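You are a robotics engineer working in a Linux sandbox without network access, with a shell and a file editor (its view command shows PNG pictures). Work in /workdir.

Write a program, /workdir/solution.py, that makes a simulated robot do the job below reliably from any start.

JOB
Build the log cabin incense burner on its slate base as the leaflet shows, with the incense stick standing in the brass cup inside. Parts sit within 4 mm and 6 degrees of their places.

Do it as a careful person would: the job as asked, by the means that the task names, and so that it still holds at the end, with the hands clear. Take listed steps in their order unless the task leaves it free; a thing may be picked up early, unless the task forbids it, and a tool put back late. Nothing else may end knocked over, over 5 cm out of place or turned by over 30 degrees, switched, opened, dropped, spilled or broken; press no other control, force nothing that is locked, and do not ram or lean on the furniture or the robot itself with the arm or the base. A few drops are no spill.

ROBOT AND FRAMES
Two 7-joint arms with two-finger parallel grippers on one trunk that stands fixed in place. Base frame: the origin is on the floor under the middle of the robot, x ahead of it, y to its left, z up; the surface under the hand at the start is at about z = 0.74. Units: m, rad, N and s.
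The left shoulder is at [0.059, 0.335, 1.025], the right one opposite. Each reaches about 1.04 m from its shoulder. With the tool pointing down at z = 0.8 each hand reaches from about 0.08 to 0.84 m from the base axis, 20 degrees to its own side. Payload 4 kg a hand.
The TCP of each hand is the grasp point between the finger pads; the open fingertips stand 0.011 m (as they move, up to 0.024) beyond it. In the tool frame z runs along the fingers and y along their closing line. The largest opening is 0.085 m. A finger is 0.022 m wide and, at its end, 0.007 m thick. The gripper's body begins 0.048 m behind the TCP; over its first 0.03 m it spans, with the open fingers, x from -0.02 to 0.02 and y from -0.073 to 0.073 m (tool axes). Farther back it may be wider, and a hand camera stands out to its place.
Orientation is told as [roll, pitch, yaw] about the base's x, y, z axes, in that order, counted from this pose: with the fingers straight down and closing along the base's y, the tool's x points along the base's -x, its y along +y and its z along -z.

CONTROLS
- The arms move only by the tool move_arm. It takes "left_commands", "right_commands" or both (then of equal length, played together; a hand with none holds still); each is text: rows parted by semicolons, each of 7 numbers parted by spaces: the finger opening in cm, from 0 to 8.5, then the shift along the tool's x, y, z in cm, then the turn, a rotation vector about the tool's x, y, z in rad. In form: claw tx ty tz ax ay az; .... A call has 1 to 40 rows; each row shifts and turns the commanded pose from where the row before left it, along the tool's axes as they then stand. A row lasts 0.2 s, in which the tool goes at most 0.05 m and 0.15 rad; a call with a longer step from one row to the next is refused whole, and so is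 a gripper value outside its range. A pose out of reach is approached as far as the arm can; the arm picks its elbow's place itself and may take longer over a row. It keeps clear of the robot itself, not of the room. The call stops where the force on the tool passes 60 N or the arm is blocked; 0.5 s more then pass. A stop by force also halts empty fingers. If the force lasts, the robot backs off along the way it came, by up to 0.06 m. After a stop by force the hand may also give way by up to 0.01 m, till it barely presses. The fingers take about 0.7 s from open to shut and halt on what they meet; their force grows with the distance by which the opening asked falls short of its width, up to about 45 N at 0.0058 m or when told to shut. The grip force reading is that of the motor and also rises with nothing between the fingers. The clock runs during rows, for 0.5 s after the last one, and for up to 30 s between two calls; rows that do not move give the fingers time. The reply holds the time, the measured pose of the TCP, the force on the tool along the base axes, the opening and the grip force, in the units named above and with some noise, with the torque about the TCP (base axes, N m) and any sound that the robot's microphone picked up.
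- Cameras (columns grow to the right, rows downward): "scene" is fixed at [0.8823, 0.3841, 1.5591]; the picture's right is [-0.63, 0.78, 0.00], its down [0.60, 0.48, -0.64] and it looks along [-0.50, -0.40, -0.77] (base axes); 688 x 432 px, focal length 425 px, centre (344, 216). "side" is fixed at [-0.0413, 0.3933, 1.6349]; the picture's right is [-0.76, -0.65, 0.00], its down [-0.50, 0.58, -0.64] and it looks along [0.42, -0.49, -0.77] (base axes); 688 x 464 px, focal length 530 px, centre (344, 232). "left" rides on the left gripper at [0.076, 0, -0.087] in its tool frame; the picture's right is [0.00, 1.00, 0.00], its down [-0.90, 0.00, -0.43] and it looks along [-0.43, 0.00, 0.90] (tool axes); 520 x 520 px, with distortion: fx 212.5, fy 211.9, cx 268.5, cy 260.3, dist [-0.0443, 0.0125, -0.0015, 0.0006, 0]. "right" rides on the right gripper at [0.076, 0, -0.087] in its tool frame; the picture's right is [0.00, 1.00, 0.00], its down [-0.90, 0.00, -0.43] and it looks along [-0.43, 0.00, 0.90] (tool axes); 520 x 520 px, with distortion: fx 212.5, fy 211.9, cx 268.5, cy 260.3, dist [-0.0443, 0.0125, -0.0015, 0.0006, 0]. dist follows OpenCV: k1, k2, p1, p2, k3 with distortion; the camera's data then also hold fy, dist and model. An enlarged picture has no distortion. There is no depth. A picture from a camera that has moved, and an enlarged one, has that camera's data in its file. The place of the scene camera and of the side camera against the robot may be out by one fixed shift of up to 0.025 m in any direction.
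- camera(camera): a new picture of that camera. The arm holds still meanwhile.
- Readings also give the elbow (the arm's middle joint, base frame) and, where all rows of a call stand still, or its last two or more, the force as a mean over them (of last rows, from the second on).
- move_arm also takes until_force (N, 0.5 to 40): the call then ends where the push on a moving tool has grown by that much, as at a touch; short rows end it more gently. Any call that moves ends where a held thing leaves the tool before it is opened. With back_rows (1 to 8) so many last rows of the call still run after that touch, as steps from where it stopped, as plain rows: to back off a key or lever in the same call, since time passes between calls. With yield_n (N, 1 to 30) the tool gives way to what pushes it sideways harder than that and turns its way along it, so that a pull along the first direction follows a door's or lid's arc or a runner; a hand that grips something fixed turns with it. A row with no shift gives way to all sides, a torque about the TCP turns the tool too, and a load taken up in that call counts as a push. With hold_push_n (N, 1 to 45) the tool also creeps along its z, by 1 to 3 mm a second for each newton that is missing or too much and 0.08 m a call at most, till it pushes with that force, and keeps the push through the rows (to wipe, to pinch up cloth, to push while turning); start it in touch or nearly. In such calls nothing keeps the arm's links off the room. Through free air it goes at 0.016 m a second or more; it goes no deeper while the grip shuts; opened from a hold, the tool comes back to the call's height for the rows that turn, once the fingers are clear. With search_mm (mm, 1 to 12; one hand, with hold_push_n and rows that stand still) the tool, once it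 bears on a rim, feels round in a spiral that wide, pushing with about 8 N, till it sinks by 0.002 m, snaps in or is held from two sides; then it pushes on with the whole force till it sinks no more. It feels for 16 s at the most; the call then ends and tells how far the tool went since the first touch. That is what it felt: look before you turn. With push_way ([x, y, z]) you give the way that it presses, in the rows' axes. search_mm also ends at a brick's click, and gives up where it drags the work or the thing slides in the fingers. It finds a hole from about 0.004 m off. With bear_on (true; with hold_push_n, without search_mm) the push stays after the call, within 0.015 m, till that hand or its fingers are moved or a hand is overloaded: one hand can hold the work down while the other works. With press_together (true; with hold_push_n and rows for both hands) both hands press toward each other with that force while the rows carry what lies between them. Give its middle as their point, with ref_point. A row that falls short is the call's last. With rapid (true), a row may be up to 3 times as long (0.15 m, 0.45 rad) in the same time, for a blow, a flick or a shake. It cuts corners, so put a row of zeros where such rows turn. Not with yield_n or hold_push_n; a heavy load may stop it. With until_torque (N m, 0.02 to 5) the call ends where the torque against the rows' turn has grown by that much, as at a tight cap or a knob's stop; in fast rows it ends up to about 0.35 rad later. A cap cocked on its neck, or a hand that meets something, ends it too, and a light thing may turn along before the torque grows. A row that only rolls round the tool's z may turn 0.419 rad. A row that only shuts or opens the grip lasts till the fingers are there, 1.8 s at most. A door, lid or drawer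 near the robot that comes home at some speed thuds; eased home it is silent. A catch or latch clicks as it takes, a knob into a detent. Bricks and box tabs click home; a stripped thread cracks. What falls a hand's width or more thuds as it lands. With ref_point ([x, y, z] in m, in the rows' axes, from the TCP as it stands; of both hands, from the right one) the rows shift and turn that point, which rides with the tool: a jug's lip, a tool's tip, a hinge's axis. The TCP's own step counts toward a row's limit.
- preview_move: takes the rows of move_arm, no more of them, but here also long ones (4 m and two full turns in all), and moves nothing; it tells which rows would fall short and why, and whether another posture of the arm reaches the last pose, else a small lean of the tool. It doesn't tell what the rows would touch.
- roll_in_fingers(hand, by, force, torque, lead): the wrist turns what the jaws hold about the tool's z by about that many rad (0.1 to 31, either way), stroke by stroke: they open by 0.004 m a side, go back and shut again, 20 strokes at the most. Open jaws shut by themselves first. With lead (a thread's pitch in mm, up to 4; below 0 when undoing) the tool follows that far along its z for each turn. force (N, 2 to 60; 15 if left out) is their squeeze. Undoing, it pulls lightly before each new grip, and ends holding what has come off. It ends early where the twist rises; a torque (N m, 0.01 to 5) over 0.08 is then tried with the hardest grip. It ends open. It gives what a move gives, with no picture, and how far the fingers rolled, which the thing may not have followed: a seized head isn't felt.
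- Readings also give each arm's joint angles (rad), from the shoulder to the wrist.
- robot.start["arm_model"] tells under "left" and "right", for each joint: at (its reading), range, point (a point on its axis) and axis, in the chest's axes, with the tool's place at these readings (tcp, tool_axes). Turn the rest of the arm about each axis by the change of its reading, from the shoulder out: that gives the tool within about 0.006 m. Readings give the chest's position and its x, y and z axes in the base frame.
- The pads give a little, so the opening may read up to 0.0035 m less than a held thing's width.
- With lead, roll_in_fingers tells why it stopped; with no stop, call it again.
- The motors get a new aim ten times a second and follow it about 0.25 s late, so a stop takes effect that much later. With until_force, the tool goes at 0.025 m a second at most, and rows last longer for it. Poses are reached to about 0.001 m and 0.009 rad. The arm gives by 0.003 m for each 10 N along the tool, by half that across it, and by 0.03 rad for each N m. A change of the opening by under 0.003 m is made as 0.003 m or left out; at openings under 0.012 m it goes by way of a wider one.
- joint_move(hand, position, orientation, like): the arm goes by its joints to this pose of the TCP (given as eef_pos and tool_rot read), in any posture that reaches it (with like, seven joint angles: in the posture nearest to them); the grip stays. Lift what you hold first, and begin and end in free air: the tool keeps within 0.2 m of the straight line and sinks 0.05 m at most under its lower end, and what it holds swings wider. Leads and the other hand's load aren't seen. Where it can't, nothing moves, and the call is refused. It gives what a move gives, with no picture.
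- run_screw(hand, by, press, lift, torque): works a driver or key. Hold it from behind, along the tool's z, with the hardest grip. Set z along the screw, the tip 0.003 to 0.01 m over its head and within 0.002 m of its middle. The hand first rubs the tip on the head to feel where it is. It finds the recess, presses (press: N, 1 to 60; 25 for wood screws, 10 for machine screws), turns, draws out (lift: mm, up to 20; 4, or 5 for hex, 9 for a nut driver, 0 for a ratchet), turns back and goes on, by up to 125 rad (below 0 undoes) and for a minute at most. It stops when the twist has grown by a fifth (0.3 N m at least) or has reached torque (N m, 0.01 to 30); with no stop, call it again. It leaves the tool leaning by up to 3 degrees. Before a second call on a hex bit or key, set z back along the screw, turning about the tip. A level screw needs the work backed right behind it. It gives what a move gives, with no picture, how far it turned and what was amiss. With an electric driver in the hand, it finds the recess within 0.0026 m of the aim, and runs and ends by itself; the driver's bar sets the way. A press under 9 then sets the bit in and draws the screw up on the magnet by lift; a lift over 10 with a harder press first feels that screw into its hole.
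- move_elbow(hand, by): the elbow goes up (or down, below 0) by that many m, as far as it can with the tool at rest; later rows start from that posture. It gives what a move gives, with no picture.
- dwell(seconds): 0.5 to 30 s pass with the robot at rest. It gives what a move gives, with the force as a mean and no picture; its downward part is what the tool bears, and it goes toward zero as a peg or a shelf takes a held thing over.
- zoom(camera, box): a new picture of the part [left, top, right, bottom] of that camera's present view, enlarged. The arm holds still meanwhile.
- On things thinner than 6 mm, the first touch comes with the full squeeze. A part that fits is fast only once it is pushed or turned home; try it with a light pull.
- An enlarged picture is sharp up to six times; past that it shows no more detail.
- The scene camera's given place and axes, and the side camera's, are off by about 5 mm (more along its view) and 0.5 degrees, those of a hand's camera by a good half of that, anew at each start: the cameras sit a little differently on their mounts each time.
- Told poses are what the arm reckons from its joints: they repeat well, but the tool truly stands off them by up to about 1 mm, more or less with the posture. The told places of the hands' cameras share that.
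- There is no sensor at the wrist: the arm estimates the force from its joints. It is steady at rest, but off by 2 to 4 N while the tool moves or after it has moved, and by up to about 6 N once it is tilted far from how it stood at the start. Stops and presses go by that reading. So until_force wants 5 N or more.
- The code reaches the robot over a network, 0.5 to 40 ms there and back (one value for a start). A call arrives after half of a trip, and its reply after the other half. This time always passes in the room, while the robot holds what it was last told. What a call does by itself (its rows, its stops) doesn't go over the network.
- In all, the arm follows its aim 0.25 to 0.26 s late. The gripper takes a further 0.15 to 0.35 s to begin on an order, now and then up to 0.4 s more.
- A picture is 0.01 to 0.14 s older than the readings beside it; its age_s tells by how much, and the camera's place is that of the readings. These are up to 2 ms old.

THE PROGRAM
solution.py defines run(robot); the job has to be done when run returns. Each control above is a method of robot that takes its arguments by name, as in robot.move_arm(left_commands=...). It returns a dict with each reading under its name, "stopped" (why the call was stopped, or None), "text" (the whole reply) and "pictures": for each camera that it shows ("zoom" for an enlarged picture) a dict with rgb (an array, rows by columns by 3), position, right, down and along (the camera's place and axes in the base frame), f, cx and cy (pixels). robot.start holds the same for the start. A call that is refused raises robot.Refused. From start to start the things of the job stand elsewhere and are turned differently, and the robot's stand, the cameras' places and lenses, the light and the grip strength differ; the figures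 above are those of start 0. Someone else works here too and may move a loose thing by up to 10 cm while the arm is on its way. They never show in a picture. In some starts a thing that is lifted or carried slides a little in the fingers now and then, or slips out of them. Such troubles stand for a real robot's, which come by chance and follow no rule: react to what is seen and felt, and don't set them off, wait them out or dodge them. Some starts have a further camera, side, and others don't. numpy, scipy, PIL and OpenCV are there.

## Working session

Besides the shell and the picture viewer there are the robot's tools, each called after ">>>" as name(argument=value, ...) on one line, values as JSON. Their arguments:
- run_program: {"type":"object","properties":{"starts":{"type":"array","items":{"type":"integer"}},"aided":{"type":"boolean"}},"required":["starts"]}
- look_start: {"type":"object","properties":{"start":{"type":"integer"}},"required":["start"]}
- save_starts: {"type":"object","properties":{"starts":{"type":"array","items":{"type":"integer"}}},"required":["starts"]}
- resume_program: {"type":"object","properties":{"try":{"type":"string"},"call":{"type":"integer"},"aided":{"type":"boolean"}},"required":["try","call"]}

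Start 0 reads:
time_s: 0.0
left_eef_pos: [0.4993, 0.2137, 1.034]
left_tool_rot: [0.0, 0.0, -0.002]
left_ft_force: [0.0, 0.0, 0.0]
left_wrist_torque: [0.0, 0.0, 0.0]
left_finger_gap: 0.0852
left_grasp_force: 0.1
left_joint angles: [-0.143, 0.429, -0.611, 1.433, 0.248, 1.358, 2.665]
left_elbow: [0.229, 0.361, 1.4089]
right_eef_pos: [0.4923, -0.2294, 0.9893]
right_tool_rot: [0.0, 0.0, -0.002]
right_ft_force: [0.0, 0.0, 0.0]
right_wrist_torque: [0.0, 0.0, 0.0]
right_finger_gap: 0.0852
right_grasp_force: 0.2
right_joint angles: [-0.415, 0.581, -1.045, 1.56, 0.515, 1.302, 2.442]
right_elbow: [0.2629, -0.429, 1.3801]
chest position: [0.0001, 0.0001, 1.0248]
chest axes: [[1.0, -0.0004, 0.0], [0.0004, 1.0, 0.0], [0.0, 0.0, 1.0]]
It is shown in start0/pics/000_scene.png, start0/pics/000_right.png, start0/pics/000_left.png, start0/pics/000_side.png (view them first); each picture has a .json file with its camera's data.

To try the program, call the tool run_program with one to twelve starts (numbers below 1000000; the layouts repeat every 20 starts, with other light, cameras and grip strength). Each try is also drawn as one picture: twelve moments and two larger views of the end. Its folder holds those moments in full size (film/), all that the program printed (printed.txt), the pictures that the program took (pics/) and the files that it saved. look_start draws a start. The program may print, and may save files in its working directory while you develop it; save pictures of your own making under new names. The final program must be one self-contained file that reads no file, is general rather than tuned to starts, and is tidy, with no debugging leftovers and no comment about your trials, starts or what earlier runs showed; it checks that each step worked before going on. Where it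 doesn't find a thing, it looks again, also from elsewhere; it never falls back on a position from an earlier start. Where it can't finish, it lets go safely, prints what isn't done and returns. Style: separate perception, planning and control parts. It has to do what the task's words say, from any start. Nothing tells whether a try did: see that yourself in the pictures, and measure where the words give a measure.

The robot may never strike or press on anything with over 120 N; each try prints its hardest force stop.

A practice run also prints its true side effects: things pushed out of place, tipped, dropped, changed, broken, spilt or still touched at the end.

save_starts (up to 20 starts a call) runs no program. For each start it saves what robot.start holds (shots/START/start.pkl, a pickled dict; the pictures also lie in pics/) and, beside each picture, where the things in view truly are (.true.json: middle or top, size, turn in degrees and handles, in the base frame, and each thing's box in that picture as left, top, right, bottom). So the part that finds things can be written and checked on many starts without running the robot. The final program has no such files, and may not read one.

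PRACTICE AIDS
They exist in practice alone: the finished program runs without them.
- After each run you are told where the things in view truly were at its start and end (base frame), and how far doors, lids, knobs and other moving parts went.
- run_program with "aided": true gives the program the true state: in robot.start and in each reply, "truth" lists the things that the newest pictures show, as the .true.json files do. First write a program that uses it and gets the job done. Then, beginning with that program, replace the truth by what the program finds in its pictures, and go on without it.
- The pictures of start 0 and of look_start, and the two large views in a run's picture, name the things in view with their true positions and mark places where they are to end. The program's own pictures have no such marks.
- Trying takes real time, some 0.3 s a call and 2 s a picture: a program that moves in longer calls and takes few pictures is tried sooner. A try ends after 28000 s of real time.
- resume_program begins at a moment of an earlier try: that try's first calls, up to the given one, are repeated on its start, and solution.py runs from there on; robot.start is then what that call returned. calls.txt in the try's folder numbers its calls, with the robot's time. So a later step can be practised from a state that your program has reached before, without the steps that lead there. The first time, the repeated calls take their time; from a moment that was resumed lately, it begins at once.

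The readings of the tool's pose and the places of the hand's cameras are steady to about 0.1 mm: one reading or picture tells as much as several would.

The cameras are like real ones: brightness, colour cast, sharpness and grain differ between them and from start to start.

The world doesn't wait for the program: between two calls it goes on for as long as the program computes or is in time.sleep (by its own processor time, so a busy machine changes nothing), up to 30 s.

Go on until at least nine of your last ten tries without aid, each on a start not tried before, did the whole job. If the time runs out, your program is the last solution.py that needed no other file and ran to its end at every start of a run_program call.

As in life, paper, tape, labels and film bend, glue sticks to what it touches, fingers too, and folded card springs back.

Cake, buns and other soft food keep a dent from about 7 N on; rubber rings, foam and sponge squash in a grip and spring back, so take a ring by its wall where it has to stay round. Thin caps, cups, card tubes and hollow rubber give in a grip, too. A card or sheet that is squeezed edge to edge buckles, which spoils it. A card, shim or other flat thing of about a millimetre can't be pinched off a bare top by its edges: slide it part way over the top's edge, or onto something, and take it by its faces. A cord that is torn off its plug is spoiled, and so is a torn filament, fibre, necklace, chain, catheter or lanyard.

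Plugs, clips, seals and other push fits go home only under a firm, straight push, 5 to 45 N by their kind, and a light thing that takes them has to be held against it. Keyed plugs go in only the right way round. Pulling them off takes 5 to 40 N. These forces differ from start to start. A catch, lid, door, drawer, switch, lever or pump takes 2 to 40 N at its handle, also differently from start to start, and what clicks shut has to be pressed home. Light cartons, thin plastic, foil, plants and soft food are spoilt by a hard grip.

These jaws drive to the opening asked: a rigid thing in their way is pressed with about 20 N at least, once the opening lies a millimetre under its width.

```bash
cd /workdir; ls -laR . | head -60; cat start0/pics/*.json | head -150; nproc; free -g; python3 -V
```

```text
.:
total 16
drwxr-xr-x  4 agent agent 4096 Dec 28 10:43 .
drwxr-xr-x 22 root  root  4096 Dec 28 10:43 ..
drwxr-xr-x  2 agent agent 4096 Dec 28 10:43 pics
drwxr-xr-x  3 agent agent 4096 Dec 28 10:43 start0

./pics:
total 8
drwxr-xr-x 2 agent agent 4096 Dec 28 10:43 .
drwxr-xr-x 4 agent agent 4096 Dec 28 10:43 ..

./start0:
total 12
drwxr-xr-x 3 agent agent 4096 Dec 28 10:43 .
drwxr-xr-x 4 agent agent 4096 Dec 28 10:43 ..
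drwxr-xr-x 2 agent agent 4096 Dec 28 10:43 pics

./start0/pics:
total 1804
drwxr-xr-x 2 agent agent   4096 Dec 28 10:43 .
drwxr-xr-x 3 agent agent   4096 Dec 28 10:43 ..
-rw-r--r-- 1 agent agent    275 Jan  1  1970 000_left.json
-rw-r--r-- 1 agent agent 390772 Jan  1  1970 000_left.png
-rw-r--r-- 1 agent agent    276 Jan  1  1970 000_right.json
-rw-r--r-- 1 agent agent 378779 Jan  1  1970 000_right.png
-rw-r--r-- 1 agent agent    192 Jan  1  1970 000_scene.json
-rw-r--r-- 1 agent agent 507178 Jan  1  1970 000_scene.png
-rw-r--r-- 1 agent agent    198 Jan  1  1970 000_side.json
-rw-r--r-- 1 agent agent 536893 Jan  1  1970 000_side.png
{"position": [0.4242, 0.2144, 1.1216], "right": [0.0023, 1.0, 0.0008], "down": [0.9031, -0.0024, 0.4295], "along": [0.4295, -0.0002, -0.9031], "f": 212.5, "cx": 268.5, "cy": 260.3, "fy": 211.9, "dist": [-0.0443, 0.0125, -0.0015, 0.0006, 0], "model": "radial", "age_s": 0.027}{"position": [0.4167, -0.2293, 1.0766], "right": [0.0022, 1.0, 0.0004], "down": [0.9028, -0.0022, 0.4302], "along": [0.4302, -0.0006, -0.9028], "f": 212.5, "cx": 268.5, "cy": 260.3, "fy": 211.9, "dist": [-0.0443, 0.0125, -0.0015, 0.0006, 0], "model": "radial", "age_s": 0.049}{"position": [0.8823, 0.3841, 1.5591], "right": [-0.6275, 0.7786, 0.0], "down": [0.6, 0.4836, -0.6374], "along": [-0.4962, -0.4, -0.7706], "f": 425.1, "cx": 344.0, "cy": 216.0, "age_s": 0.043}{"position": [-0.0413, 0.3933, 1.6349], "right": [-0.7601, -0.6498, 0.0], "down": [-0.4975, 0.582, -0.6432], "along": [0.4179, -0.4889, -0.7657], "f": 530.4, "cx": 344.0, "cy": 232.0, "age_s": 0.05}2
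               total        used        free      shared  buff/cache   available
Mem:               3           0           3           0           0           3
Swap:              0           0           0
Python 3.13.15
```

View /workdir/start0/pics/000_scene.png

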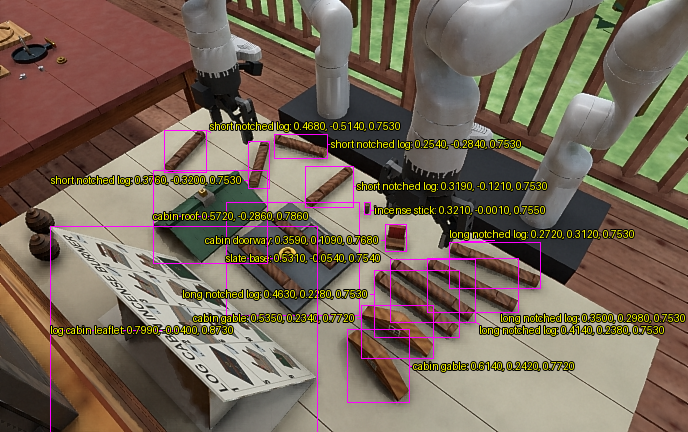

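View /workdir/start0/pics/000_right.png

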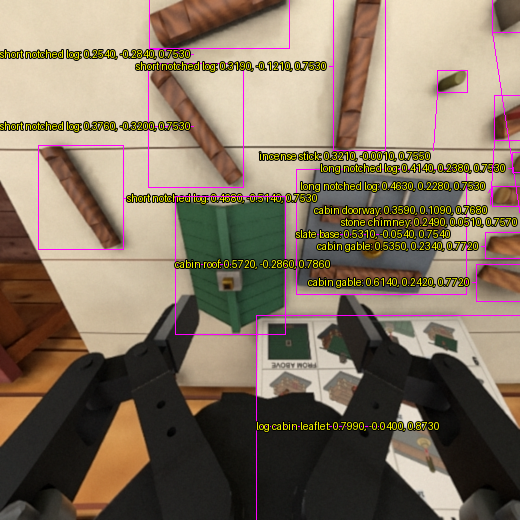

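View /workdir/start0/pics/000_left.png

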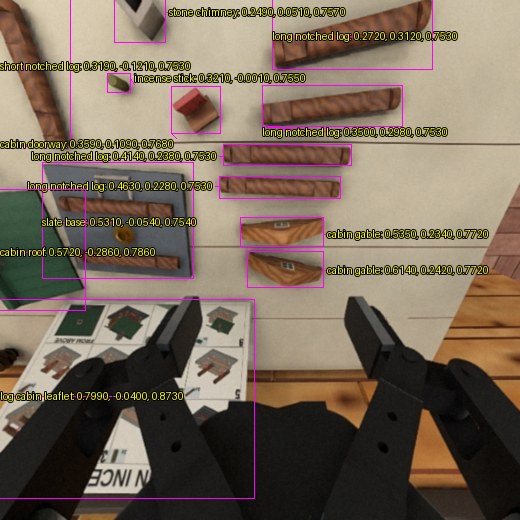

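View /workdir/start0/pics/000_side.png

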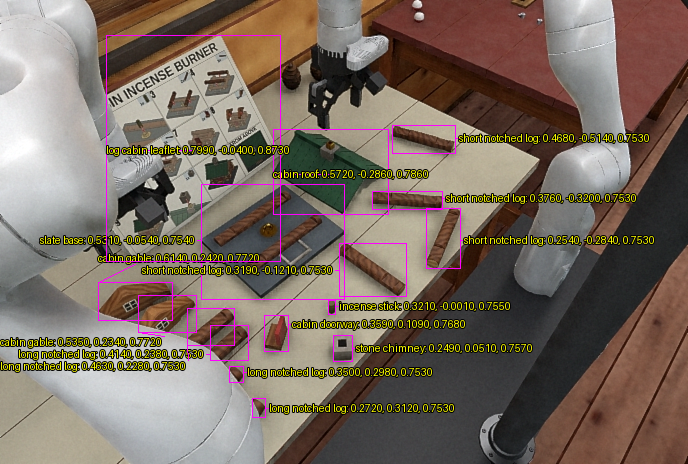

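>>> save_starts(starts=[0,1,2,3,4,5,6,7,8,9,10,11,12,13,14,15,16,17,18,19])

```text
shots/0: start.pkl, pics/000_scene.true.json, pics/000_right.true.json, pics/000_left.true.json, pics/000_side.true.json
shots/1: start.pkl, pics/000_scene.true.json, pics/000_right.true.json, pics/000_left.true.json, pics/000_side.true.json
shots/2: start.pkl, pics/000_scene.true.json, pics/000_right.true.json, pics/000_left.true.json, pics/000_side.true.json
shots/3: start.pkl, pics/000_scene.true.json, pics/000_right.true.json, pics/000_left.true.json, pics/000_side.true.json
shots/4: start.pkl, pics/000_scene.true.json, pics/000_right.true.json, pics/000_left.true.json, pics/000_side.true.json
shots/5: start.pkl, pics/000_scene.true.json, pics/000_right.true.json, pics/000_left.true.json, pics/000_side.true.json
shots/6: start.pkl, pics/000_scene.true.json, pics/000_right.true.json, pics/000_left.true.json, pics/000_side.true.json
shots/7: start.pkl, pics/000_scene.true.json, pics/000_right.true.json, pics/000_left.true.json, pics/000_side.true.json
shots/8: start.pkl, pics/000_scene.true.json, pics/000_right.true.json, pics/000_left.true.json, pics/000_side.true.json
shots/9: start.pkl, pics/000_scene.true.json, pics/000_right.true.json, pics/000_left.true.json, pics/000_side.true.json
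shots/10: start.pkl, pics/000_scene.true.json, pics/000_right.true.json, pics/000_left.true.json, pics/000_side.true.json
shots/11: start.pkl, pics/000_scene.true.json, pics/000_right.true.json, pics/000_left.true.json, pics/000_side.true.json
shots/12: start.pkl, pics/000_scene.true.json, pics/000_right.true.json, pics/000_left.true.json, pics/000_side.true.json
shots/13: start.pkl, pics/000_scene.true.json, pics/000_right.true.json, pics/000_left.true.json, pics/000_side.true.json
shots/14: start.pkl, pics/000_scene.true.json, pics/000_right.true.json, pics/000_left.true.json, pics/000_side.true.json
shots/15: start.pkl, pics/000_scene.true.json, pics/000_right.true.json, pics/000_left.true.json, pics/000_side.true.json
shots/16: start.pkl, pics/000_scene.true.json, pics/000_right.true.json, pics/000_left.true.json, pics/000_side.true.json
shots/17: start.pkl, pics/000_scene.true.json, pics/000_right.true.json, pics/000_left.true.json, pics/000_side.true.json
shots/18: start.pkl, pics/000_scene.true.json, pics/000_right.true.json, pics/000_left.true.json, pics/000_side.true.json
shots/19: start.pkl, pics/000_scene.true.json, pics/000_right.true.json, pics/000_left.true.json, pics/000_side.true.json
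```

```bash
cd /workdir; ls -R shots | head -40; cat shots/0/pics/*scene.true.json; pip list 2>/dev/null
```

```text
shots:
0
1
10
11
12
13
14
15
16
17
18
19
2
3
4
5
6
7
8
9

shots/0:
pics
start.pkl

shots/0/pics:
000_left.json
000_left.png
000_left.true.json
000_right.json
000_right.png
000_right.true.json
000_scene.json
000_scene.png
000_scene.true.json
000_side.json
000_side.png
000_side.true.json

{"time_s": 0.0, "things": [{"name": "slate base", "centre": [0.531, -0.054, 0.754], "size": [0.23, 0.197, 0.029], "yaw": -95.0, "tilt": 0, "foot_top_z": [0.74, 0.769], "box": [226, 202, 359, 315]}, {"name": "incense stick", "centre": [0.321, -0.001, 0.755], "size": [0.014, 0.014, 0.03], "yaw": 43.0, "tilt": 0, "foot_top_z": [0.74, 0.77], "box": [364, 202, 370, 214]}, {"name": "short notched log", "centre": [0.254, -0.284, 0.753], "size": [0.154, 0.026, 0.026], "yaw": -74.0, "tilt": 0, "foot_top_z": [0.74, 0.766], "box": [274, 134, 327, 158]}, {"name": "long notched log", "centre": [0.272, 0.312, 0.753], "size": [0.194, 0.026, 0.026], "yaw": -79.0, "tilt": 0, "foot_top_z": [0.74, 0.766], "box": [449, 242, 540, 288]}, {"name": "short notched log", "centre": [0.376, -0.32, 0.753], "size": [0.154, 0.026, 0.026], "yaw": 35.0, "tilt": 0, "foot_top_z": [0.74, 0.766], "box": [248, 141, 269, 188]}, {"name": "long notched log", "centre": [0.35, 0.298, 0.753], "size": [0.194, 0.026, 0.026], "yaw": -84.0, "tilt": 0, "foot_top_z": [0.74, 0.766], "box": [427, 258, 518, 312]}, {"name": "short notched log", "centre": [0.468, -0.514, 0.753], "size": [0.154, 0.026, 0.026], "yaw": 17.0, "tilt": 0, "foot_top_z": [0.74, 0.766], "box": [164, 130, 206, 172]}, {"name": "long notched log", "centre": [0.414, 0.238, 0.753], "size": [0.194, 0.026, 0.026], "yaw": -91.0, "tilt": 0, "foot_top_z": [0.74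, 0.766], "box": [390, 259, 475, 322]}, {"name": "short notched log", "centre": [0.319, -0.121, 0.753], "size": [0.154, 0.026, 0.026], "yaw": -2.0, "tilt": 0, "foot_top_z": [0.74, 0.766], "box": [305, 166, 353, 207]}, {"name": "long notched log", "centre": [0.463, 0.228, 0.753], "size": [0.194, 0.026, 0.026], "yaw": -93.0, "tilt": 0, "foot_top_z": [0.74, 0.766], "box": [374, 270, 459, 337]}, {"name": "cabin gable", "centre": [0.535, 0.234, 0.772], "size": [0.148, 0.026, 0.063], "yaw": -85.0, "tilt": 0, "foot_top_z": [0.74, 0.803], "box": [361, 305, 433, 358]}, {"name": "cabin gable", "centre": [0.614, 0.242, 0.772], "size": [0.148, 0.026, 0.063], "yaw": -103.0, "tilt": 0, "foot_top_z": [0.74, 0.803], "box": [347, 329, 409, 402]}, {"name": "cabin doorway", "centre": [0.359, 0.109, 0.768], "size": [0.044, 0.03, 0.056], "yaw": 119.0, "tilt": 0, "foot_top_z": [0.74, 0.796], "box": [385, 224, 406, 251]}, {"name": "cabin roof", "centre": [0.572, -0.286, 0.786], "size": [0.21, 0.172, 0.092], "yaw": -178.0, "tilt": 0, "foot_top_z": [0.74, 0.832], "box": [153, 170, 267, 263]}, {"name": "stone chimney", "centre": [0.249, 0.051, 0.757], "size": [0.032, 0.032, 0.034], "yaw": 133.0, "tilt": 0, "foot_top_z": [0.74, 0.774]}, {"name": "log cabin leaflet", "centre": [0.799, -0.04, 0.873], "size": [0.42, 0.193, 0.265], "yaw": -90.0, "tilt": 0, "foot_top_z": [0.74, 1.005], "box": [50, 226, 317, 432]}]}
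```

```bash
cd /workdir; cat > show.py <<'E'
import pickle,json,sys,glob
import numpy as np
s=pickle.load(open('shots/0/start.pkl','rb'))
for k,v in s.items():
    if k=='pictures':
        for c,p in v.items(): print(c,{a:(b if a!='rgb' else b.shape) for a,b in p.items()})
    else: print(k,repr(v)[:2500])
for i in range(20):
    seen={}
    for f in sorted(glob.glob(f'shots/{i}/pics/*.true.json')):
        for t in json.load(open(f))['things']:
            seen[(t['name'],tuple(t['centre']))]=t
    print('---',i)
    for k in sorted(seen):
        t=seen[k]; print('  ',t['name'],t['centre'],t['size'],t['yaw'],t['tilt'],t['foot_top_z'], {a:b for a,b in t.items() if a not in('name','centre','size','yaw','tilt','foot_top_z','box')} or '')
E
python3 show.py > all.txt; head -110 all.txt; python3 -c "
import cv2,scipy,numpy;print(cv2.__version__,scipy.__version__,numpy.__version__)"; python3 -c "import matplotlib"; python3 -c "import mujoco"; python3 -c "import torch"; which gcc
```

```text
stopped None
text 'time_s: 0.0\nleft_eef_pos: [0.4993, 0.2137, 1.034]\nleft_tool_rot: [0.0, 0.0, -0.002]\nleft_ft_force: [0.0, 0.0, 0.0]\nleft_wrist_torque: [0.0, 0.0, 0.0]\nleft_finger_gap: 0.0852\nleft_grasp_force: 0.1\nleft_joint angles: [-0.143, 0.429, -0.611, 1.433, 0.248, 1.358, 2.665]\nleft_elbow: [0.229, 0.361, 1.4089]\nright_eef_pos: [0.4923, -0.2294, 0.9893]\nright_tool_rot: [0.0, 0.0, -0.002]\nright_ft_force: [0.0, 0.0, 0.0]\nright_wrist_torque: [0.0, 0.0, 0.0]\nright_finger_gap: 0.0852\nright_grasp_force: 0.2\nright_joint angles: [-0.415, 0.581, -1.045, 1.56, 0.515, 1.302, 2.442]\nright_elbow: [0.2629, -0.429, 1.3801]\nchest position: [0.0001, 0.0001, 1.0248]\nchest axes: [[1.0, -0.0004, 0.0], [0.0004, 1.0, 0.0], [0.0, 0.0, 1.0]]'
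time_s 0.0
left_eef_pos [0.4993, 0.2137, 1.034]
left_tool_rot [0.0, 0.0, -0.002]
left_ft_force [0.0, 0.0, 0.0]
left_wrist_torque [0.0, 0.0, 0.0]
left_finger_gap 0.0852
left_grasp_force 0.1
left_joint angles [-0.143, 0.429, -0.611, 1.433, 0.248, 1.358, 2.665]
left_elbow [0.229, 0.361, 1.4089]
right_eef_pos [0.4923, -0.2294, 0.9893]
right_tool_rot [0.0, 0.0, -0.002]
right_ft_force [0.0, 0.0, 0.0]
right_wrist_torque [0.0, 0.0, 0.0]
right_finger_gap 0.0852
right_grasp_force 0.2
right_joint angles [-0.415, 0.581, -1.045, 1.56, 0.515, 1.302, 2.442]
right_elbow [0.2629, -0.429, 1.3801]
chest position [0.0001, 0.0001, 1.0248]
chest axes [[1.0, -0.0004, 0.0], [0.0004, 1.0, 0.0], [0.0, 0.0, 1.0]]
scene {'position': array([0.8823, 0.3841, 1.5591]), 'right': array([-0.6275,  0.7786,  0.    ]), 'down': array([ 0.6   ,  0.4836, -0.6374]), 'along': array([-0.4962, -0.4   , -0.7706]), 'f': 425.1, 'cx': 344.0, 'cy': 216.0, 'age_s': 0.043, 'rgb': (432, 688, 3)}
right {'position': array([ 0.4167, -0.2293,  1.0766]), 'right': array([2.2e-03, 1.0e+00, 4.0e-04]), 'down': array([ 0.9028, -0.0022,  0.4302]), 'along': array([ 4.302e-01, -6.000e-04, -9.028e-01]), 'f': 212.5, 'cx': 268.5, 'cy': 260.3, 'fy': 211.9, 'dist': array([-0.0443,  0.0125, -0.0015,  0.0006,  0.    ]), 'model': 'radial', 'age_s': 0.049, 'rgb': (520, 520, 3)}
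left {'position': array([0.4242, 0.2144, 1.1216]), 'right': array([2.3e-03, 1.0e+00, 8.0e-04]), 'down': array([ 0.9031, -0.0024,  0.4295]), 'along': array([ 4.295e-01, -2.000e-04, -9.031e-01]), 'f': 212.5, 'cx': 268.5, 'cy': 260.3, 'fy': 211.9, 'dist': array([-0.0443,  0.0125, -0.0015,  0.0006,  0.    ]), 'model': 'radial', 'age_s': 0.027, 'rgb': (520, 520, 3)}
side {'position': array([-0.0413,  0.3933,  1.6349]), 'right': array([-0.7601, -0.6498,  0.    ]), 'down': array([-0.4975,  0.582 , -0.6432]), 'along': array([ 0.4179, -0.4889, -0.7657]), 'f': 530.4, 'cx': 344.0, 'cy': 232.0, 'age_s': 0.05, 'rgb': (464, 688, 3)}
arm_model {'left': {'at': [-0.14364, 0.42987, -0.61174, 1.43222, 0.24731, 1.35734, 2.66459], 'range': [[-3.05433, 3.05433], [-2.19911, 2.19911], [-3.05433, 3.05433], [0.03491, 2.53073], [-3.05433, 3.05433], [-2.04204, 2.04204], [-3.05433, 3.05433]], 'point': [[0.06, 0.33, -0.1284], [0.0592, 0.3353, 0.0], [0.1451, 0.3542, 0.1912], [0.2293, 0.3611, 0.384], [0.4077, 0.2618, 0.3413], [0.4995, 0.2141, 0.3188], [0.4993, 0.214, 0.1513]], 'axis': [[0.0, 0.0, -1.0], [-0.1431, 0.9897, 0.0], [0.4124, 0.0596, 0.909], [0.3995, 0.885, -0.2393], [0.8679, -0.4492, -0.2123], [0.4596, 0.8881, 0.0], [-0.0005, 0.0002, -1.0]], 'slides': [False, False, False, False, False, False, False], 'tcp': [0.4993, 0.214, 0.0093], 'tool_axes': [[-1.0, 0.0006, 0.0005], [0.0006, 1.0, 0.0002], [-0.0005, 0.0002, -1.0]]}, 'right': {'at': [-0.41521, 0.58085, -1.04563, 1.56032, 0.5154, 1.30132, 2.44154], 'range': [[-3.05433, 3.05433], [-2.19911, 2.19911], [-3.05433, 3.05433], [0.03491, 2.53073], [-3.05433, 3.05433], [-2.04204, 2.04204], [-3.05433, 3.05433]], 'point': [[0.06, -0.33, -0.1284], [0.0578, -0.3349, 0.0], [0.1609, -0.3873, 0.1759], [0.2636, -0.4291, 0.3548], [0.4144, -0.295, 0.3023], [0.4925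, -0.2292, 0.2741], [0.4924, -0.2291, 0.1066]], 'axis': [[0.0, 0.0, 1.0], [0.4034, 0.915, 0.0], [-0.5021, 0.2213, -0.836], [-0.4596, 0.7506, 0.4748], [-0.7378, -0.6203, 0.2664], [-0.6436, 0.7654, -0.0003], [-0.0001, 0.0004, 1.0]], 'slides': [False, False, False, False, False, False, False], 'tcp': [0.4924, -0.2292, -0.0354], 'tool_axes': [[-1.0, 0.0009, -0.0001], [0.0009, 1.0, -0.0004], [0.0001, -0.0004, -1.0]]}}
--- 0
   cabin doorway [0.359, 0.109, 0.768] [0.044, 0.03, 0.056] 119.0 0 [0.74, 0.796] 
   cabin gable [0.535, 0.234, 0.772] [0.148, 0.026, 0.063] -85.0 0 [0.74, 0.803] 
   cabin gable [0.614, 0.242, 0.772] [0.148, 0.026, 0.063] -103.0 0 [0.74, 0.803] 
   cabin roof [0.572, -0.286, 0.786] [0.21, 0.172, 0.092] -178.0 0 [0.74, 0.832] 
   incense stick [0.321, -0.001, 0.755] [0.014, 0.014, 0.03] 43.0 0 [0.74, 0.77] 
   log cabin leaflet [0.799, -0.04, 0.873] [0.42, 0.193, 0.265] -90.0 0 [0.74, 1.005] 
   long notched log [0.272, 0.312, 0.753] [0.194, 0.026, 0.026] -79.0 0 [0.74, 0.766] 
   long notched log [0.35, 0.298, 0.753] [0.194, 0.026, 0.026] -84.0 0 [0.74, 0.766] 
   long notched log [0.414, 0.238, 0.753] [0.194, 0.026, 0.026] -91.0 0 [0.74, 0.766] 
   long notched log [0.463, 0.228, 0.753] [0.194, 0.026, 0.026] -93.0 0 [0.74, 0.766] 
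   short notched log [0.254, -0.284, 0.753] [0.154, 0.026, 0.026] -74.0 0 [0.74, 0.766] 
   short notched log [0.319, -0.121, 0.753] [0.154, 0.026, 0.026] -2.0 0 [0.74, 0.766] 
   short notched log [0.376, -0.32, 0.753] [0.154, 0.026, 0.026] 35.0 0 [0.74, 0.766] 
   short notched log [0.468, -0.514, 0.753] [0.154, 0.026, 0.026] 17.0 0 [0.74, 0.766] 
   slate base [0.531, -0.054, 0.754] [0.23, 0.197, 0.029] -95.0 0 [0.74, 0.769] 
   stone chimney [0.249, 0.051, 0.757] [0.032, 0.032, 0.034] 133.0 0 [0.74, 0.774] 
--- 1
   cabin doorway [0.56, 0.173, 0.768] [0.044, 0.03, 0.056] -67.0 0 [0.74, 0.796] 
   cabin gable [0.698, 0.235, 0.772] [0.148, 0.026, 0.063] -97.0 0 [0.74, 0.803] 
   cabin gable [0.82, 0.309, 0.772] [0.148, 0.026, 0.063] -35.0 0 [0.74, 0.803] 
   cabin roof [0.732, -0.381, 0.786] [0.21, 0.172, 0.092] -107.0 0 [0.74, 0.832] 
   incense stick [0.675, -0.229, 0.755] [0.014, 0.014, 0.03] -107.0 0 [0.74, 0.77] 
   long notched log [0.426, 0.318, 0.753] [0.194, 0.026, 0.026] -101.0 0 [0.74, 0.766] 
   long notched log [0.492, 0.28, 0.753] [0.194, 0.026, 0.026] -90.0 0 [0.74, 0.766] 
   long notched log [0.55, 0.388, 0.753] [0.194, 0.026, 0.026] -82.0 0 [0.74, 0.766] 
   long notched log [0.63, 0.272, 0.753] [0.194, 0.026, 0.026] -91.0 0 [0.74, 0.766] 
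   short notched log [0.39, -0.229, 0.753] [0.154, 0.026, 0.026] 94.0 0 [0.74, 0.766] 
   short notched log [0.497, -0.505, 0.753] [0.154, 0.026, 0.026] 170.0 0 [0.74, 0.766] 
   short notched log [0.511, -0.192, 0.753] [0.154, 0.026, 0.026] -5.0 0 [0.74, 0.766] 
   short notched log [0.53, -0.297, 0.753] [0.154, 0.026, 0.026] 44.0 0 [0.74, 0.766] 
   slate base [0.594, 0.006, 0.754] [0.23, 0.197, 0.029] -170.0 0 [0.74, 0.769] 
   stone chimney [0.418, -0.013, 0.757] [0.032, 0.032, 0.034] -110.0 0 [0.74, 0.774] 
--- 2
   cabin doorway [0.271, 0.116, 0.768] [0.044, 0.03, 0.056] -101.0 0 [0.74, 0.796] 
   cabin gable [0.521, 0.347, 0.772] [0.148, 0.026, 0.063] -89.0 0 [0.74, 0.803] 
   cabin gable [0.581, 0.431, 0.772] [0.148, 0.026, 0.063] -93.0 0 [0.74, 0.803] 
   cabin roof [0.556, -0.284, 0.786] [0.21, 0.172, 0.092] -103.0 0 [0.74, 0.832] 
   incense stick [0.566, -0.104, 0.755] [0.014, 0.014, 0.03] 27.0 0 [0.74, 0.77] 
   long notched log [0.275, 0.296, 0.753] [0.194, 0.026, 0.026] -100.0 0 [0.74, 0.766] 
   long notched log [0.338, 0.351, 0.753] [0.194, 0.026, 0.026] -94.0 0 [0.74, 0.766] 
   long notched log [0.399, 0.356, 0.753] [0.194, 0.026, 0.026] -93.0 0 [0.74, 0.766] 
   long notched log [0.46, 0.357, 0.753] [0.194, 0.026, 0.026] -84.0 0 [0.74, 0.766] 
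   short notched log [0.303, -0.438, 0.753] [0.154, 0.026, 0.026] 78.0 0 [0.74, 0.766] 
   short notched log [0.313, -0.227, 0.753] [0.154, 0.026, 0.026] -1.0 0 [0.74, 0.766] 
   short notched log [0.34, -0.27, 0.753] [0.154, 0.026, 0.026] 0.0 0 [0.74, 0.766] 
   short notched log [0.35, -0.152, 0.753] [0.154, 0.026, 0.026] 9.0 0 [0.74, 0.766] 
   slate base [0.502, 0.068, 0.754] [0.23, 0.197, 0.029] 114.0 0 [0.74, 0.769] 
   stone chimney [0.315, -0.046, 0.757] [0.032, 0.032, 0.034] -165.0 0 [0.74, 0.774] 
--- 3
   cabin doorway [0.709, 0.054, 0.768] [0.044, 0.03, 0.056] -54.0 0 [0.74, 0.796] 
   cabin gable [0.678, 0.229, 0.772] [0.148, 0.026, 0.063] 160.0 0 [0.74, 0.803] 
   cabin gable [0.806, 0.252, 0.772] [0.148, 0.026, 0.063] 93.0 0 [0.74, 0.803] 
   cabin roof [0.64, -0.34, 0.786] [0.21, 0.172, 0.092] -90.0 0 [0.74, 0.832] 
   incense stick [0.361, -0.149, 0.755] [0.014, 0.014, 0.03] -35.0 0 [0.74, 0.77] 
   log cabin leaflet [0.868, -0.078, 0.873] [0.42, 0.193, 0.265] -86.0 0 [0.74, 1.005] 
   long notched log [0.354, 0.155, 0.753] [0.194, 0.026, 0.026] -87.0 0 [0.74, 0.766] 
   long notched log [0.428, 0.172, 0.753] [0.194, 0.026, 0.026] -92.0 0 [0.74, 0.766] 
   long notched log [0.52, 0.227, 0.753] [0.194, 0.026, 0.026] -88.0 0 [0.74, 0.766] 
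   long notched log [0.566, 0.23, 0.753] [0.194, 0.026, 0.026] -90.0 0 [0.74, 0.766] 
   short notched log [0.407, -0.507, 0.753] [0.154, 0.026, 0.026] 99.0 0 [0.74, 0.766] 
   short notched log [0.418, -0.286, 0.753] [0.154, 0.026, 0.026] -7.0 0 [0.74, 0.766] 
   short notched log [0.436, -0.37, 0.753] [0.154, 0.026, 0.026] -11.0 0 [0.74, 0.766] 
   short notched log [0.528, -0.541, 0.753] [0.154, 0.026, 0.026] 150.0 0 [0.74, 0.766] 
   slate base [0.549, -0.085, 0.754] [0.23, 0.197, 0.029] -98.0 0 [0.74, 0.769] 
   stone chimney [0.481, 0.079, 0.757] [0.032, 0.032, 0.034] 170.0 0 [0.74, 0.774] 
--- 4
   cabin doorway [0.375, -0.084, 0.768] [0.044, 0.03, 0.056] 139.0 0 [0.74, 0.796] 
   cabin gable [0.598, 0.268, 0.772] [0.148, 0.026, 0.063] 79.0 0 [0.74, 0.803] 
   cabin gable [0.605, 0.471, 0.772] [0.148, 0.026, 0.063] -152.0 0 [0.74, 0.803] 
   cabin roof [0.599, -0.264, 0.786] [0.21, 0.172, 0.092] -90.0 0 [0.74, 0.832] 
   incense stick [0.305, -0.09, 0.755] [0.014, 0.014, 0.03] -21.0 0 [0.74, 0.77] 
   log cabin leaflet [0.857, 0.054, 0.873] [0.42, 0.193, 0.265] -90.0 0 [0.74, 1.005] 
   long notched log [0.289, 0.355, 0.753] [0.194, 0.026, 0.026] -87.0 0 [0.74, 0.766] 
   long notched log [0.353, 0.383, 0.753] [0.194, 0.026, 0.026] 87.0 0 [0.74, 0.766] 
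   long notched log [0.429, 0.341, 0.753] [0.194, 0.026, 0.026] -80.0 0 [0.74, 0.766] 
   long notched log [0.714, 0.2, 0.753] [0.194, 0.026, 0.026] 89.0 0 [0.74, 0.766] 
   short notched log [0.387, -0.222, 0.753] [0.154, 0.026, 0.026] -6.0 0 [0.74, 0.766] 
   short notched log [0.403, -0.307, 0.753] [0.154, 0.026, 0.026] -170.0 0 [0.74, 0.766] 
   short notched log [0.415, -0.154, 0.753] [0.154, 0.026, 0.026] 0.0 0 [0.74, 0.766] 
   short notched log [0.452, -0.433, 0.753] [0.154, 0.026, 0.026] -91.0 0 [0.74, 0.766] 
   slate base [0.538, 0.041, 0.754] [0.23, 0.197, 0.029] -76.0 0 [0.74, 0.769] 
   stone chimney [0.361, -0.018, 0.757] [0.032, 0.032, 0.034] 99.0 0 [0.74, 0.774] 
--- 5
4.12.0 1.16.1 2.3.5Traceback (most recent call last):
  File "<string>", line 1, in <module>
    import matplotlib
ModuleNotFoundError: No module named 'matplotlib'
Traceback (most recent call last):
  File "<string>", line 1, in <module>
    import torch
ModuleNotFoundError: No module named 'torch'
which: no gcc in (/usr/local/sbin:/usr/local/bin:/usr/sbin:/usr/bin:/sbin:/bin)
```

```bash
cd /workdir; cat > mont.py <<'E'
import sys,cv2,numpy as np
def mont(files,cols,out,scale=1.0,labels=True):
    ims=[cv2.imread(f) if isinstance(f,str) else f for f in files]
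    ims=[cv2.resize(i,None,fx=scale,fy=scale,interpolation=cv2.INTER_AREA if scale<1 else cv2.INTER_CUBIC) for i in ims]
    h=max(i.shape[0] for i in ims);w=max(i.shape[1] for i in ims)
    rows=(len(ims)+cols-1)//cols
    M=np.zeros((rows*h,cols*w,3),np.uint8)
    for k,i in enumerate(ims):
        r,c=divmod(k,cols); M[r*h:r*h+i.shape[0],c*w:c*w+i.shape[1]]=i
        if labels and isinstance(files[k],str): cv2.putText(M,files[k][-28:],(c*w+3,r*h+12),0,0.4,(0,255,255),1)
    cv2.imwrite(out,M)
if __name__=='__main__':
    mont(sys.argv[4:],int(sys.argv[2]),sys.argv[1],float(sys.argv[3]))
E
python3 mont.py m1.png 3 1 shots/{0,1,2,3,4,5,6,7,8}/pics/000_scene.png; python3 mont.py m2.png 3 1 shots/{9,10,11,12,13,14,15,16,17,18,19}/pics/000_scene.png
```

```text
(no output)
```

View /workdir/m1.png

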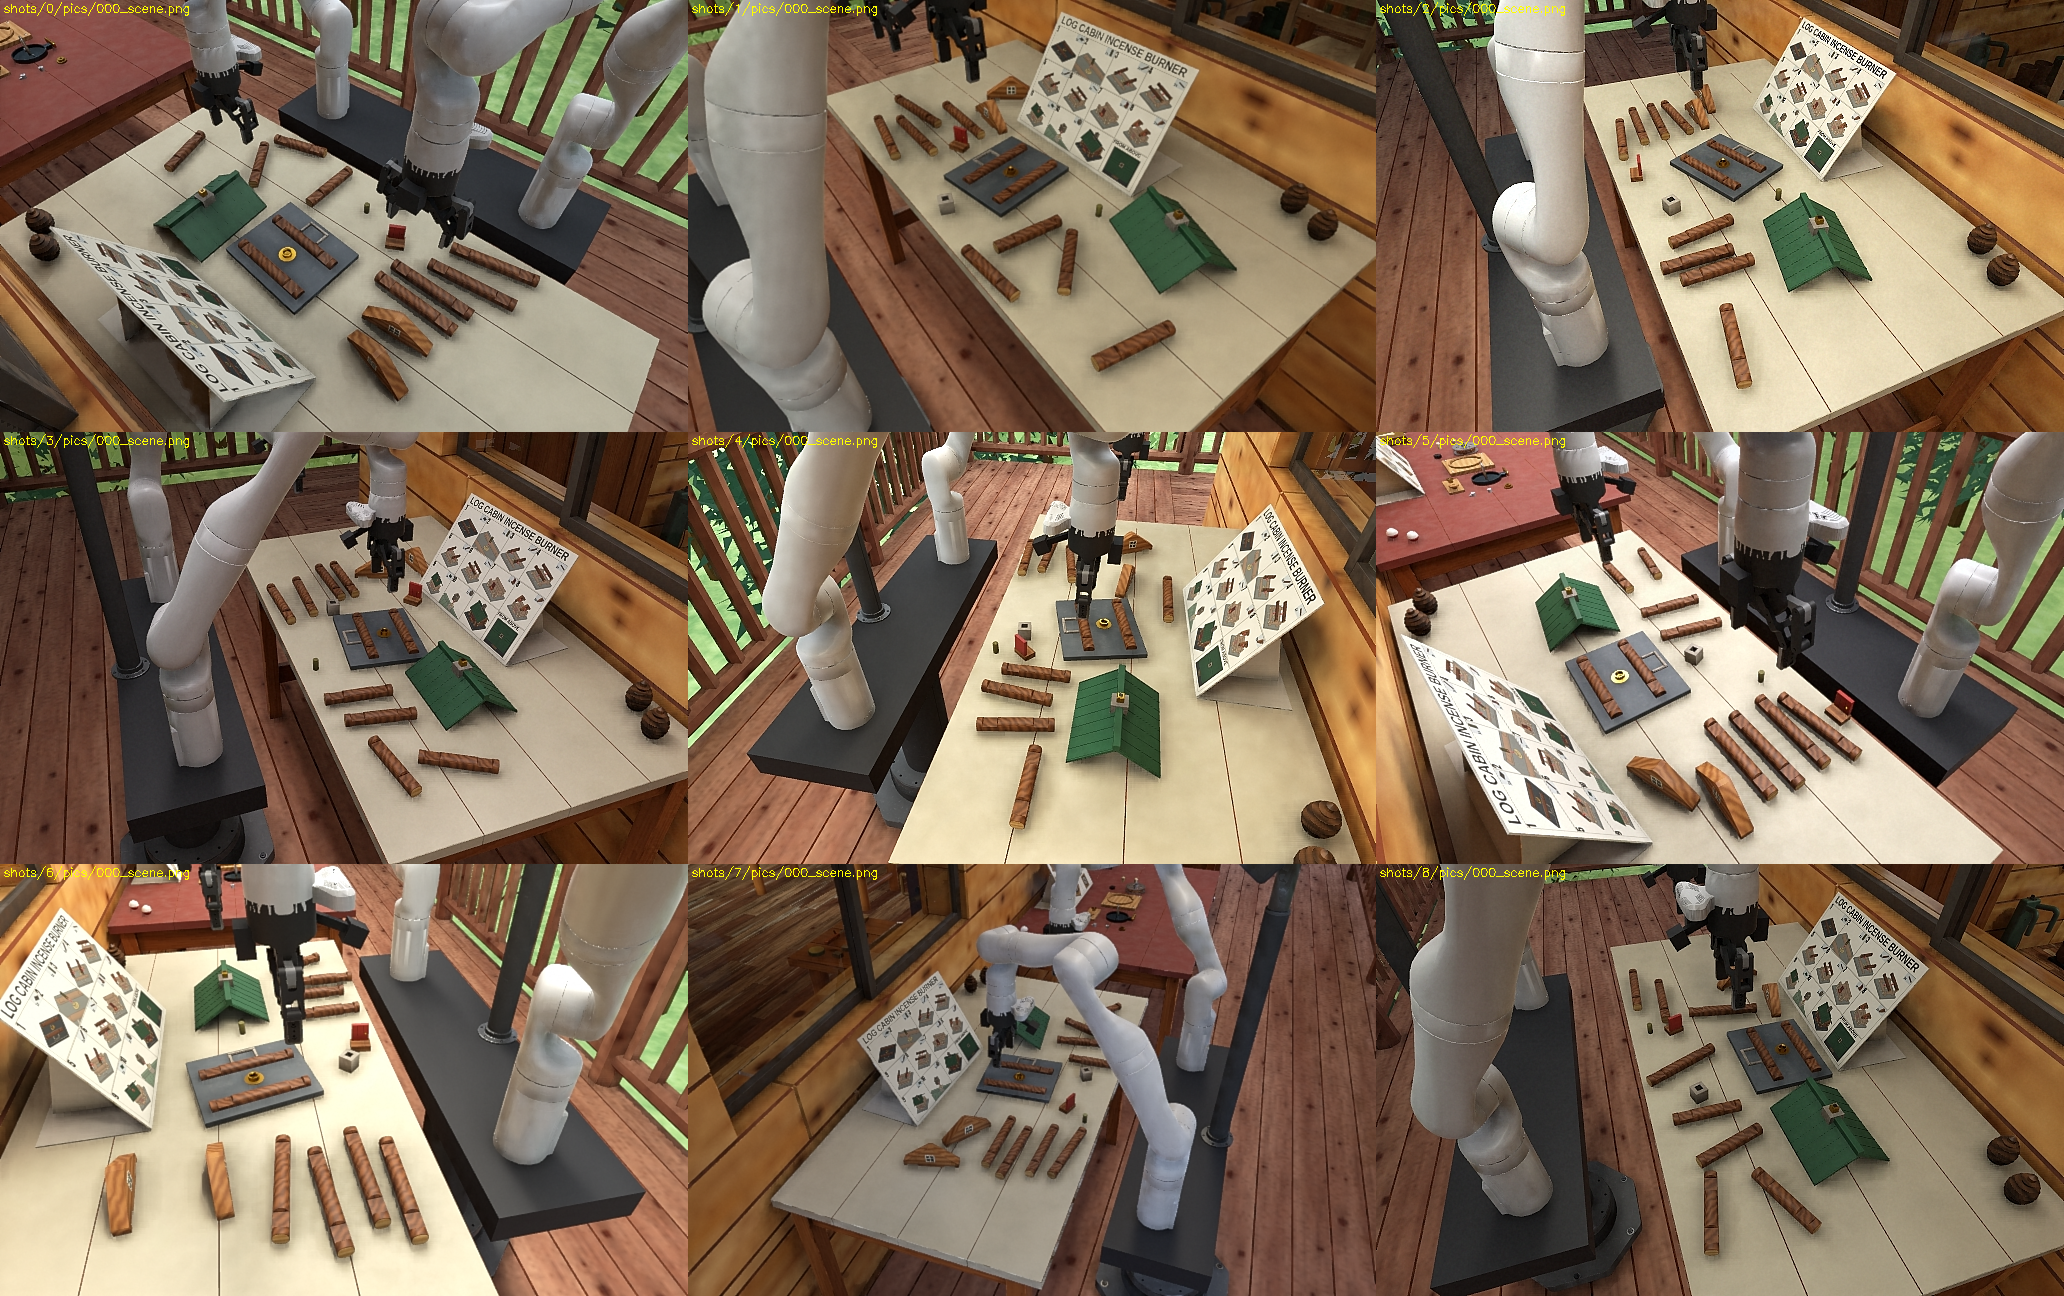

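View /workdir/m2.png

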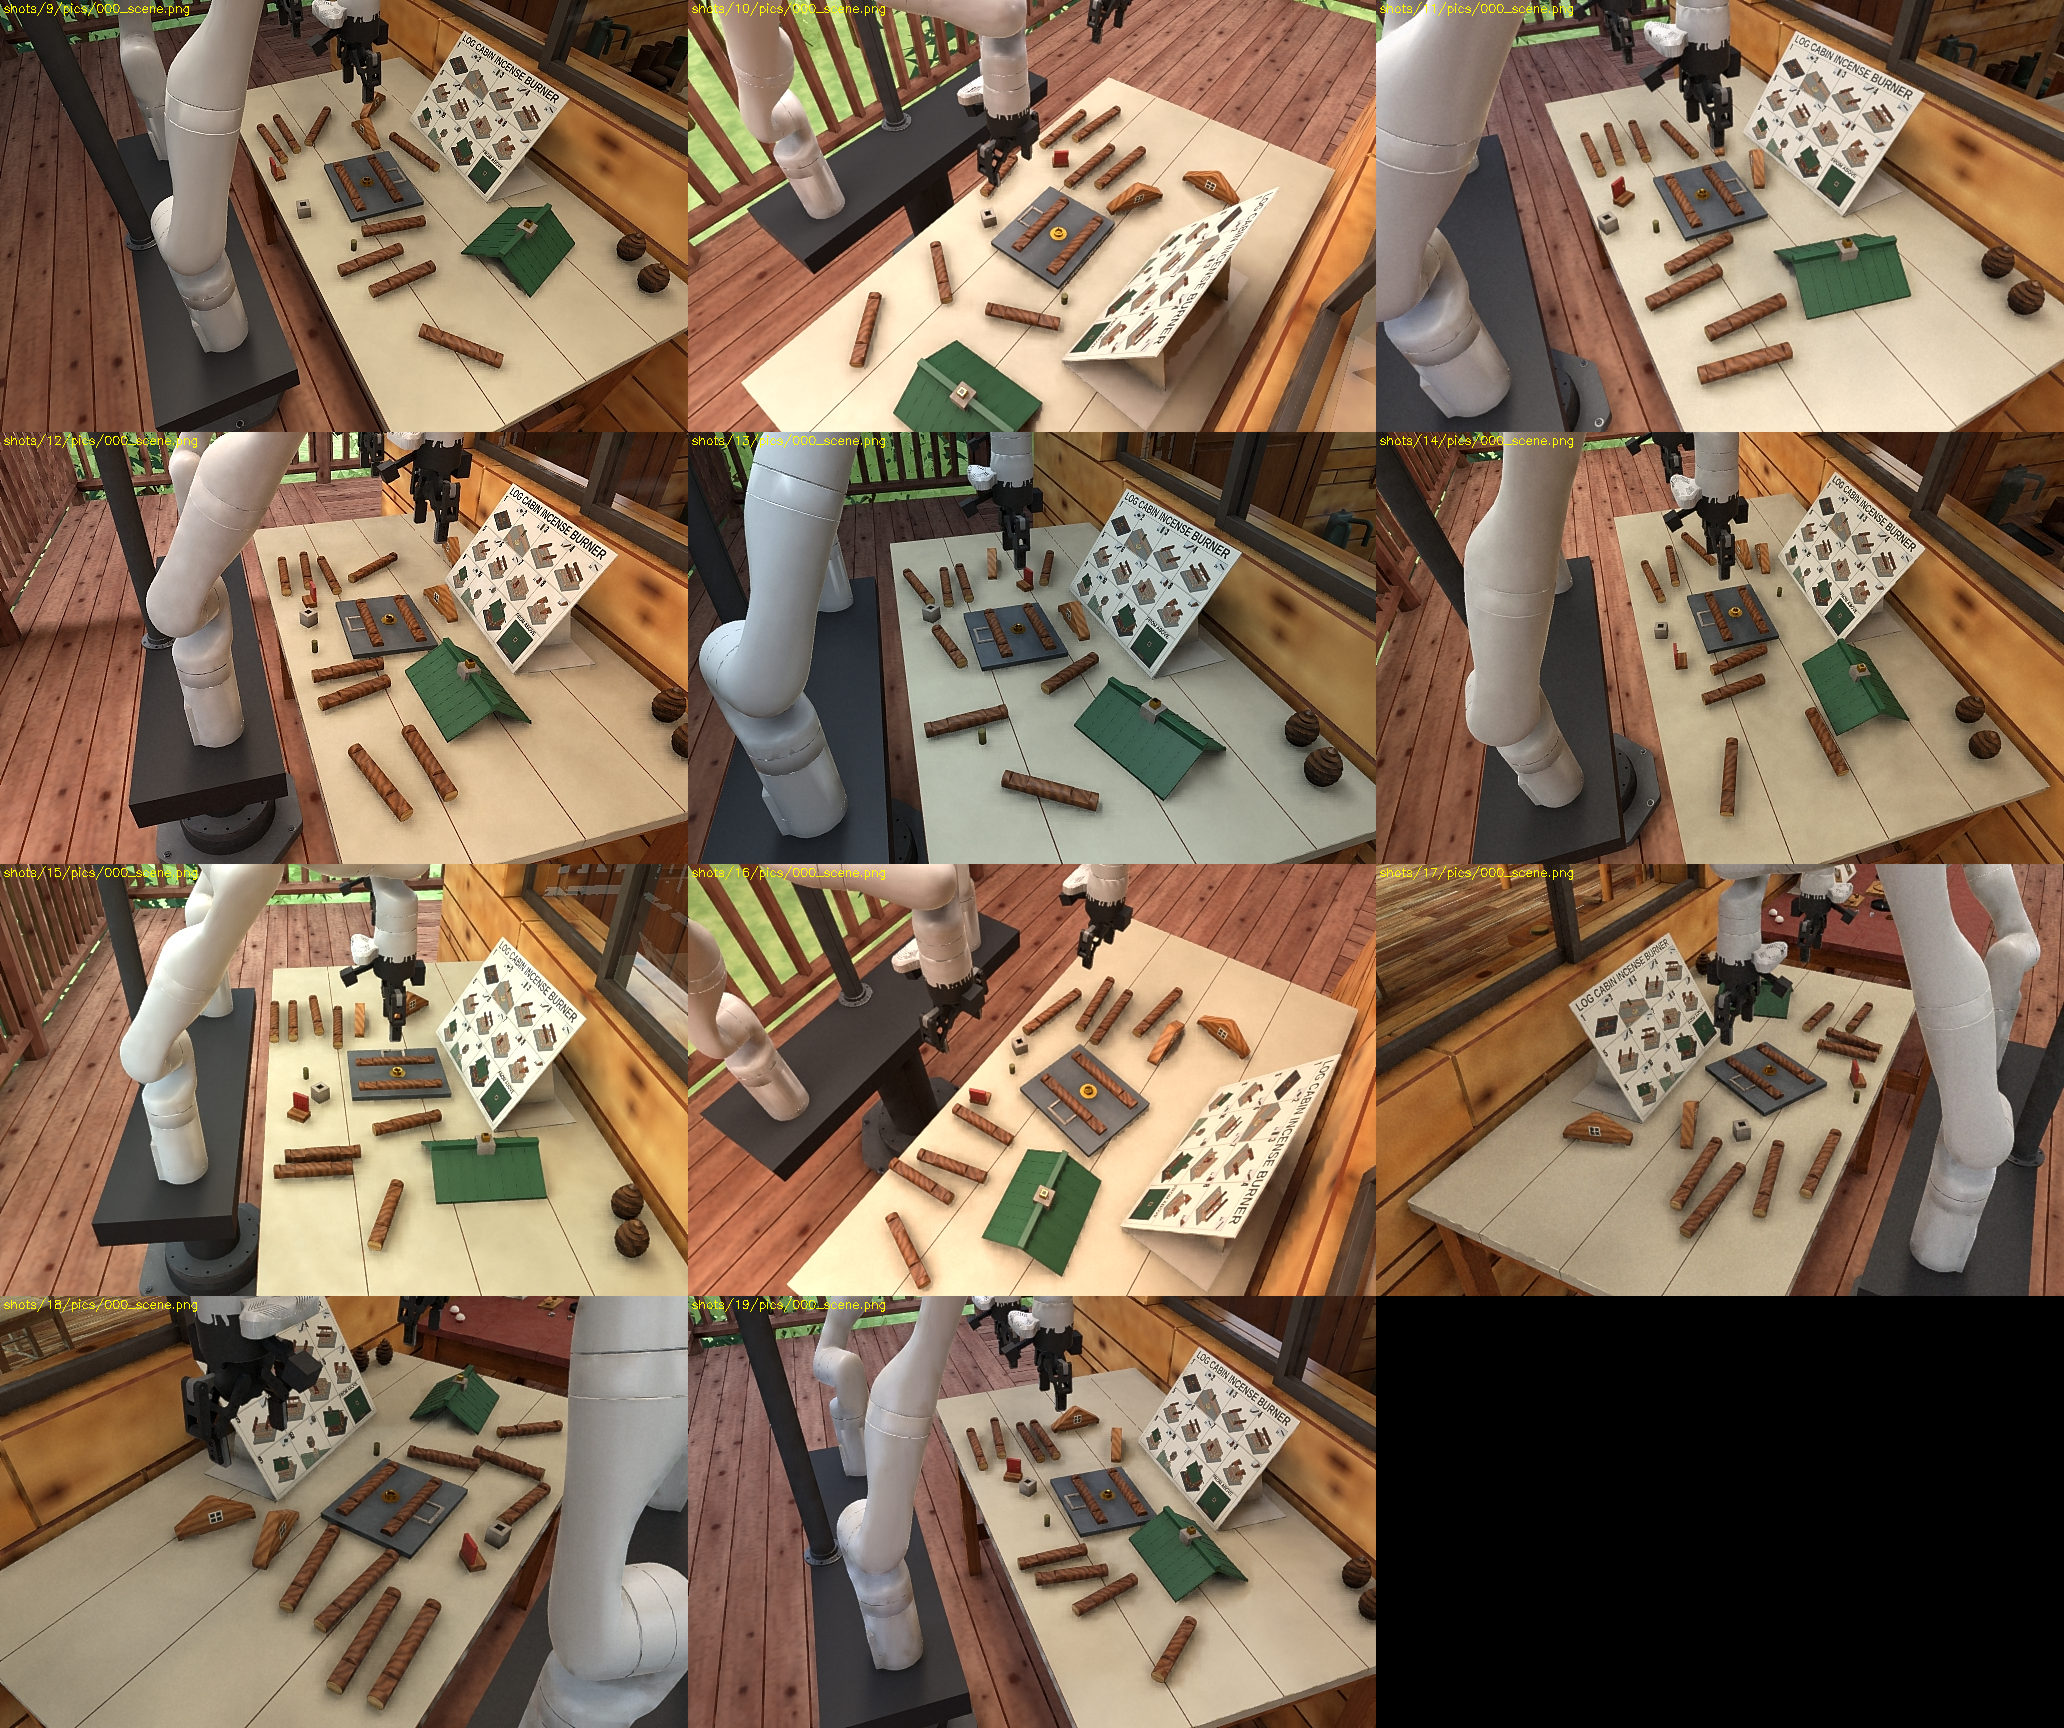

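```bash
cd /workdir; cat > solution.py <<'E'
import numpy as np
def run(robot):
    print([a for a in dir(robot) if not a.startswith('_')])
    # leaflet in scene view of start 1
    for box in ([325,0,525,200],[350,25,430,105],[400,45,500,125],[335,70,420,145],[385,95,475,175],[375,120,465,200],[250,130,390,220],[410,175,560,300]):
        r=robot.zoom(camera='scene',box=box)
        p=r['pictures']['zoom']
        print({k:(v if k!='rgb' else v.shape) for k,v in p.items()}, r['time_s'])
    print(r['text'])
E
```

```text
(no output)
```

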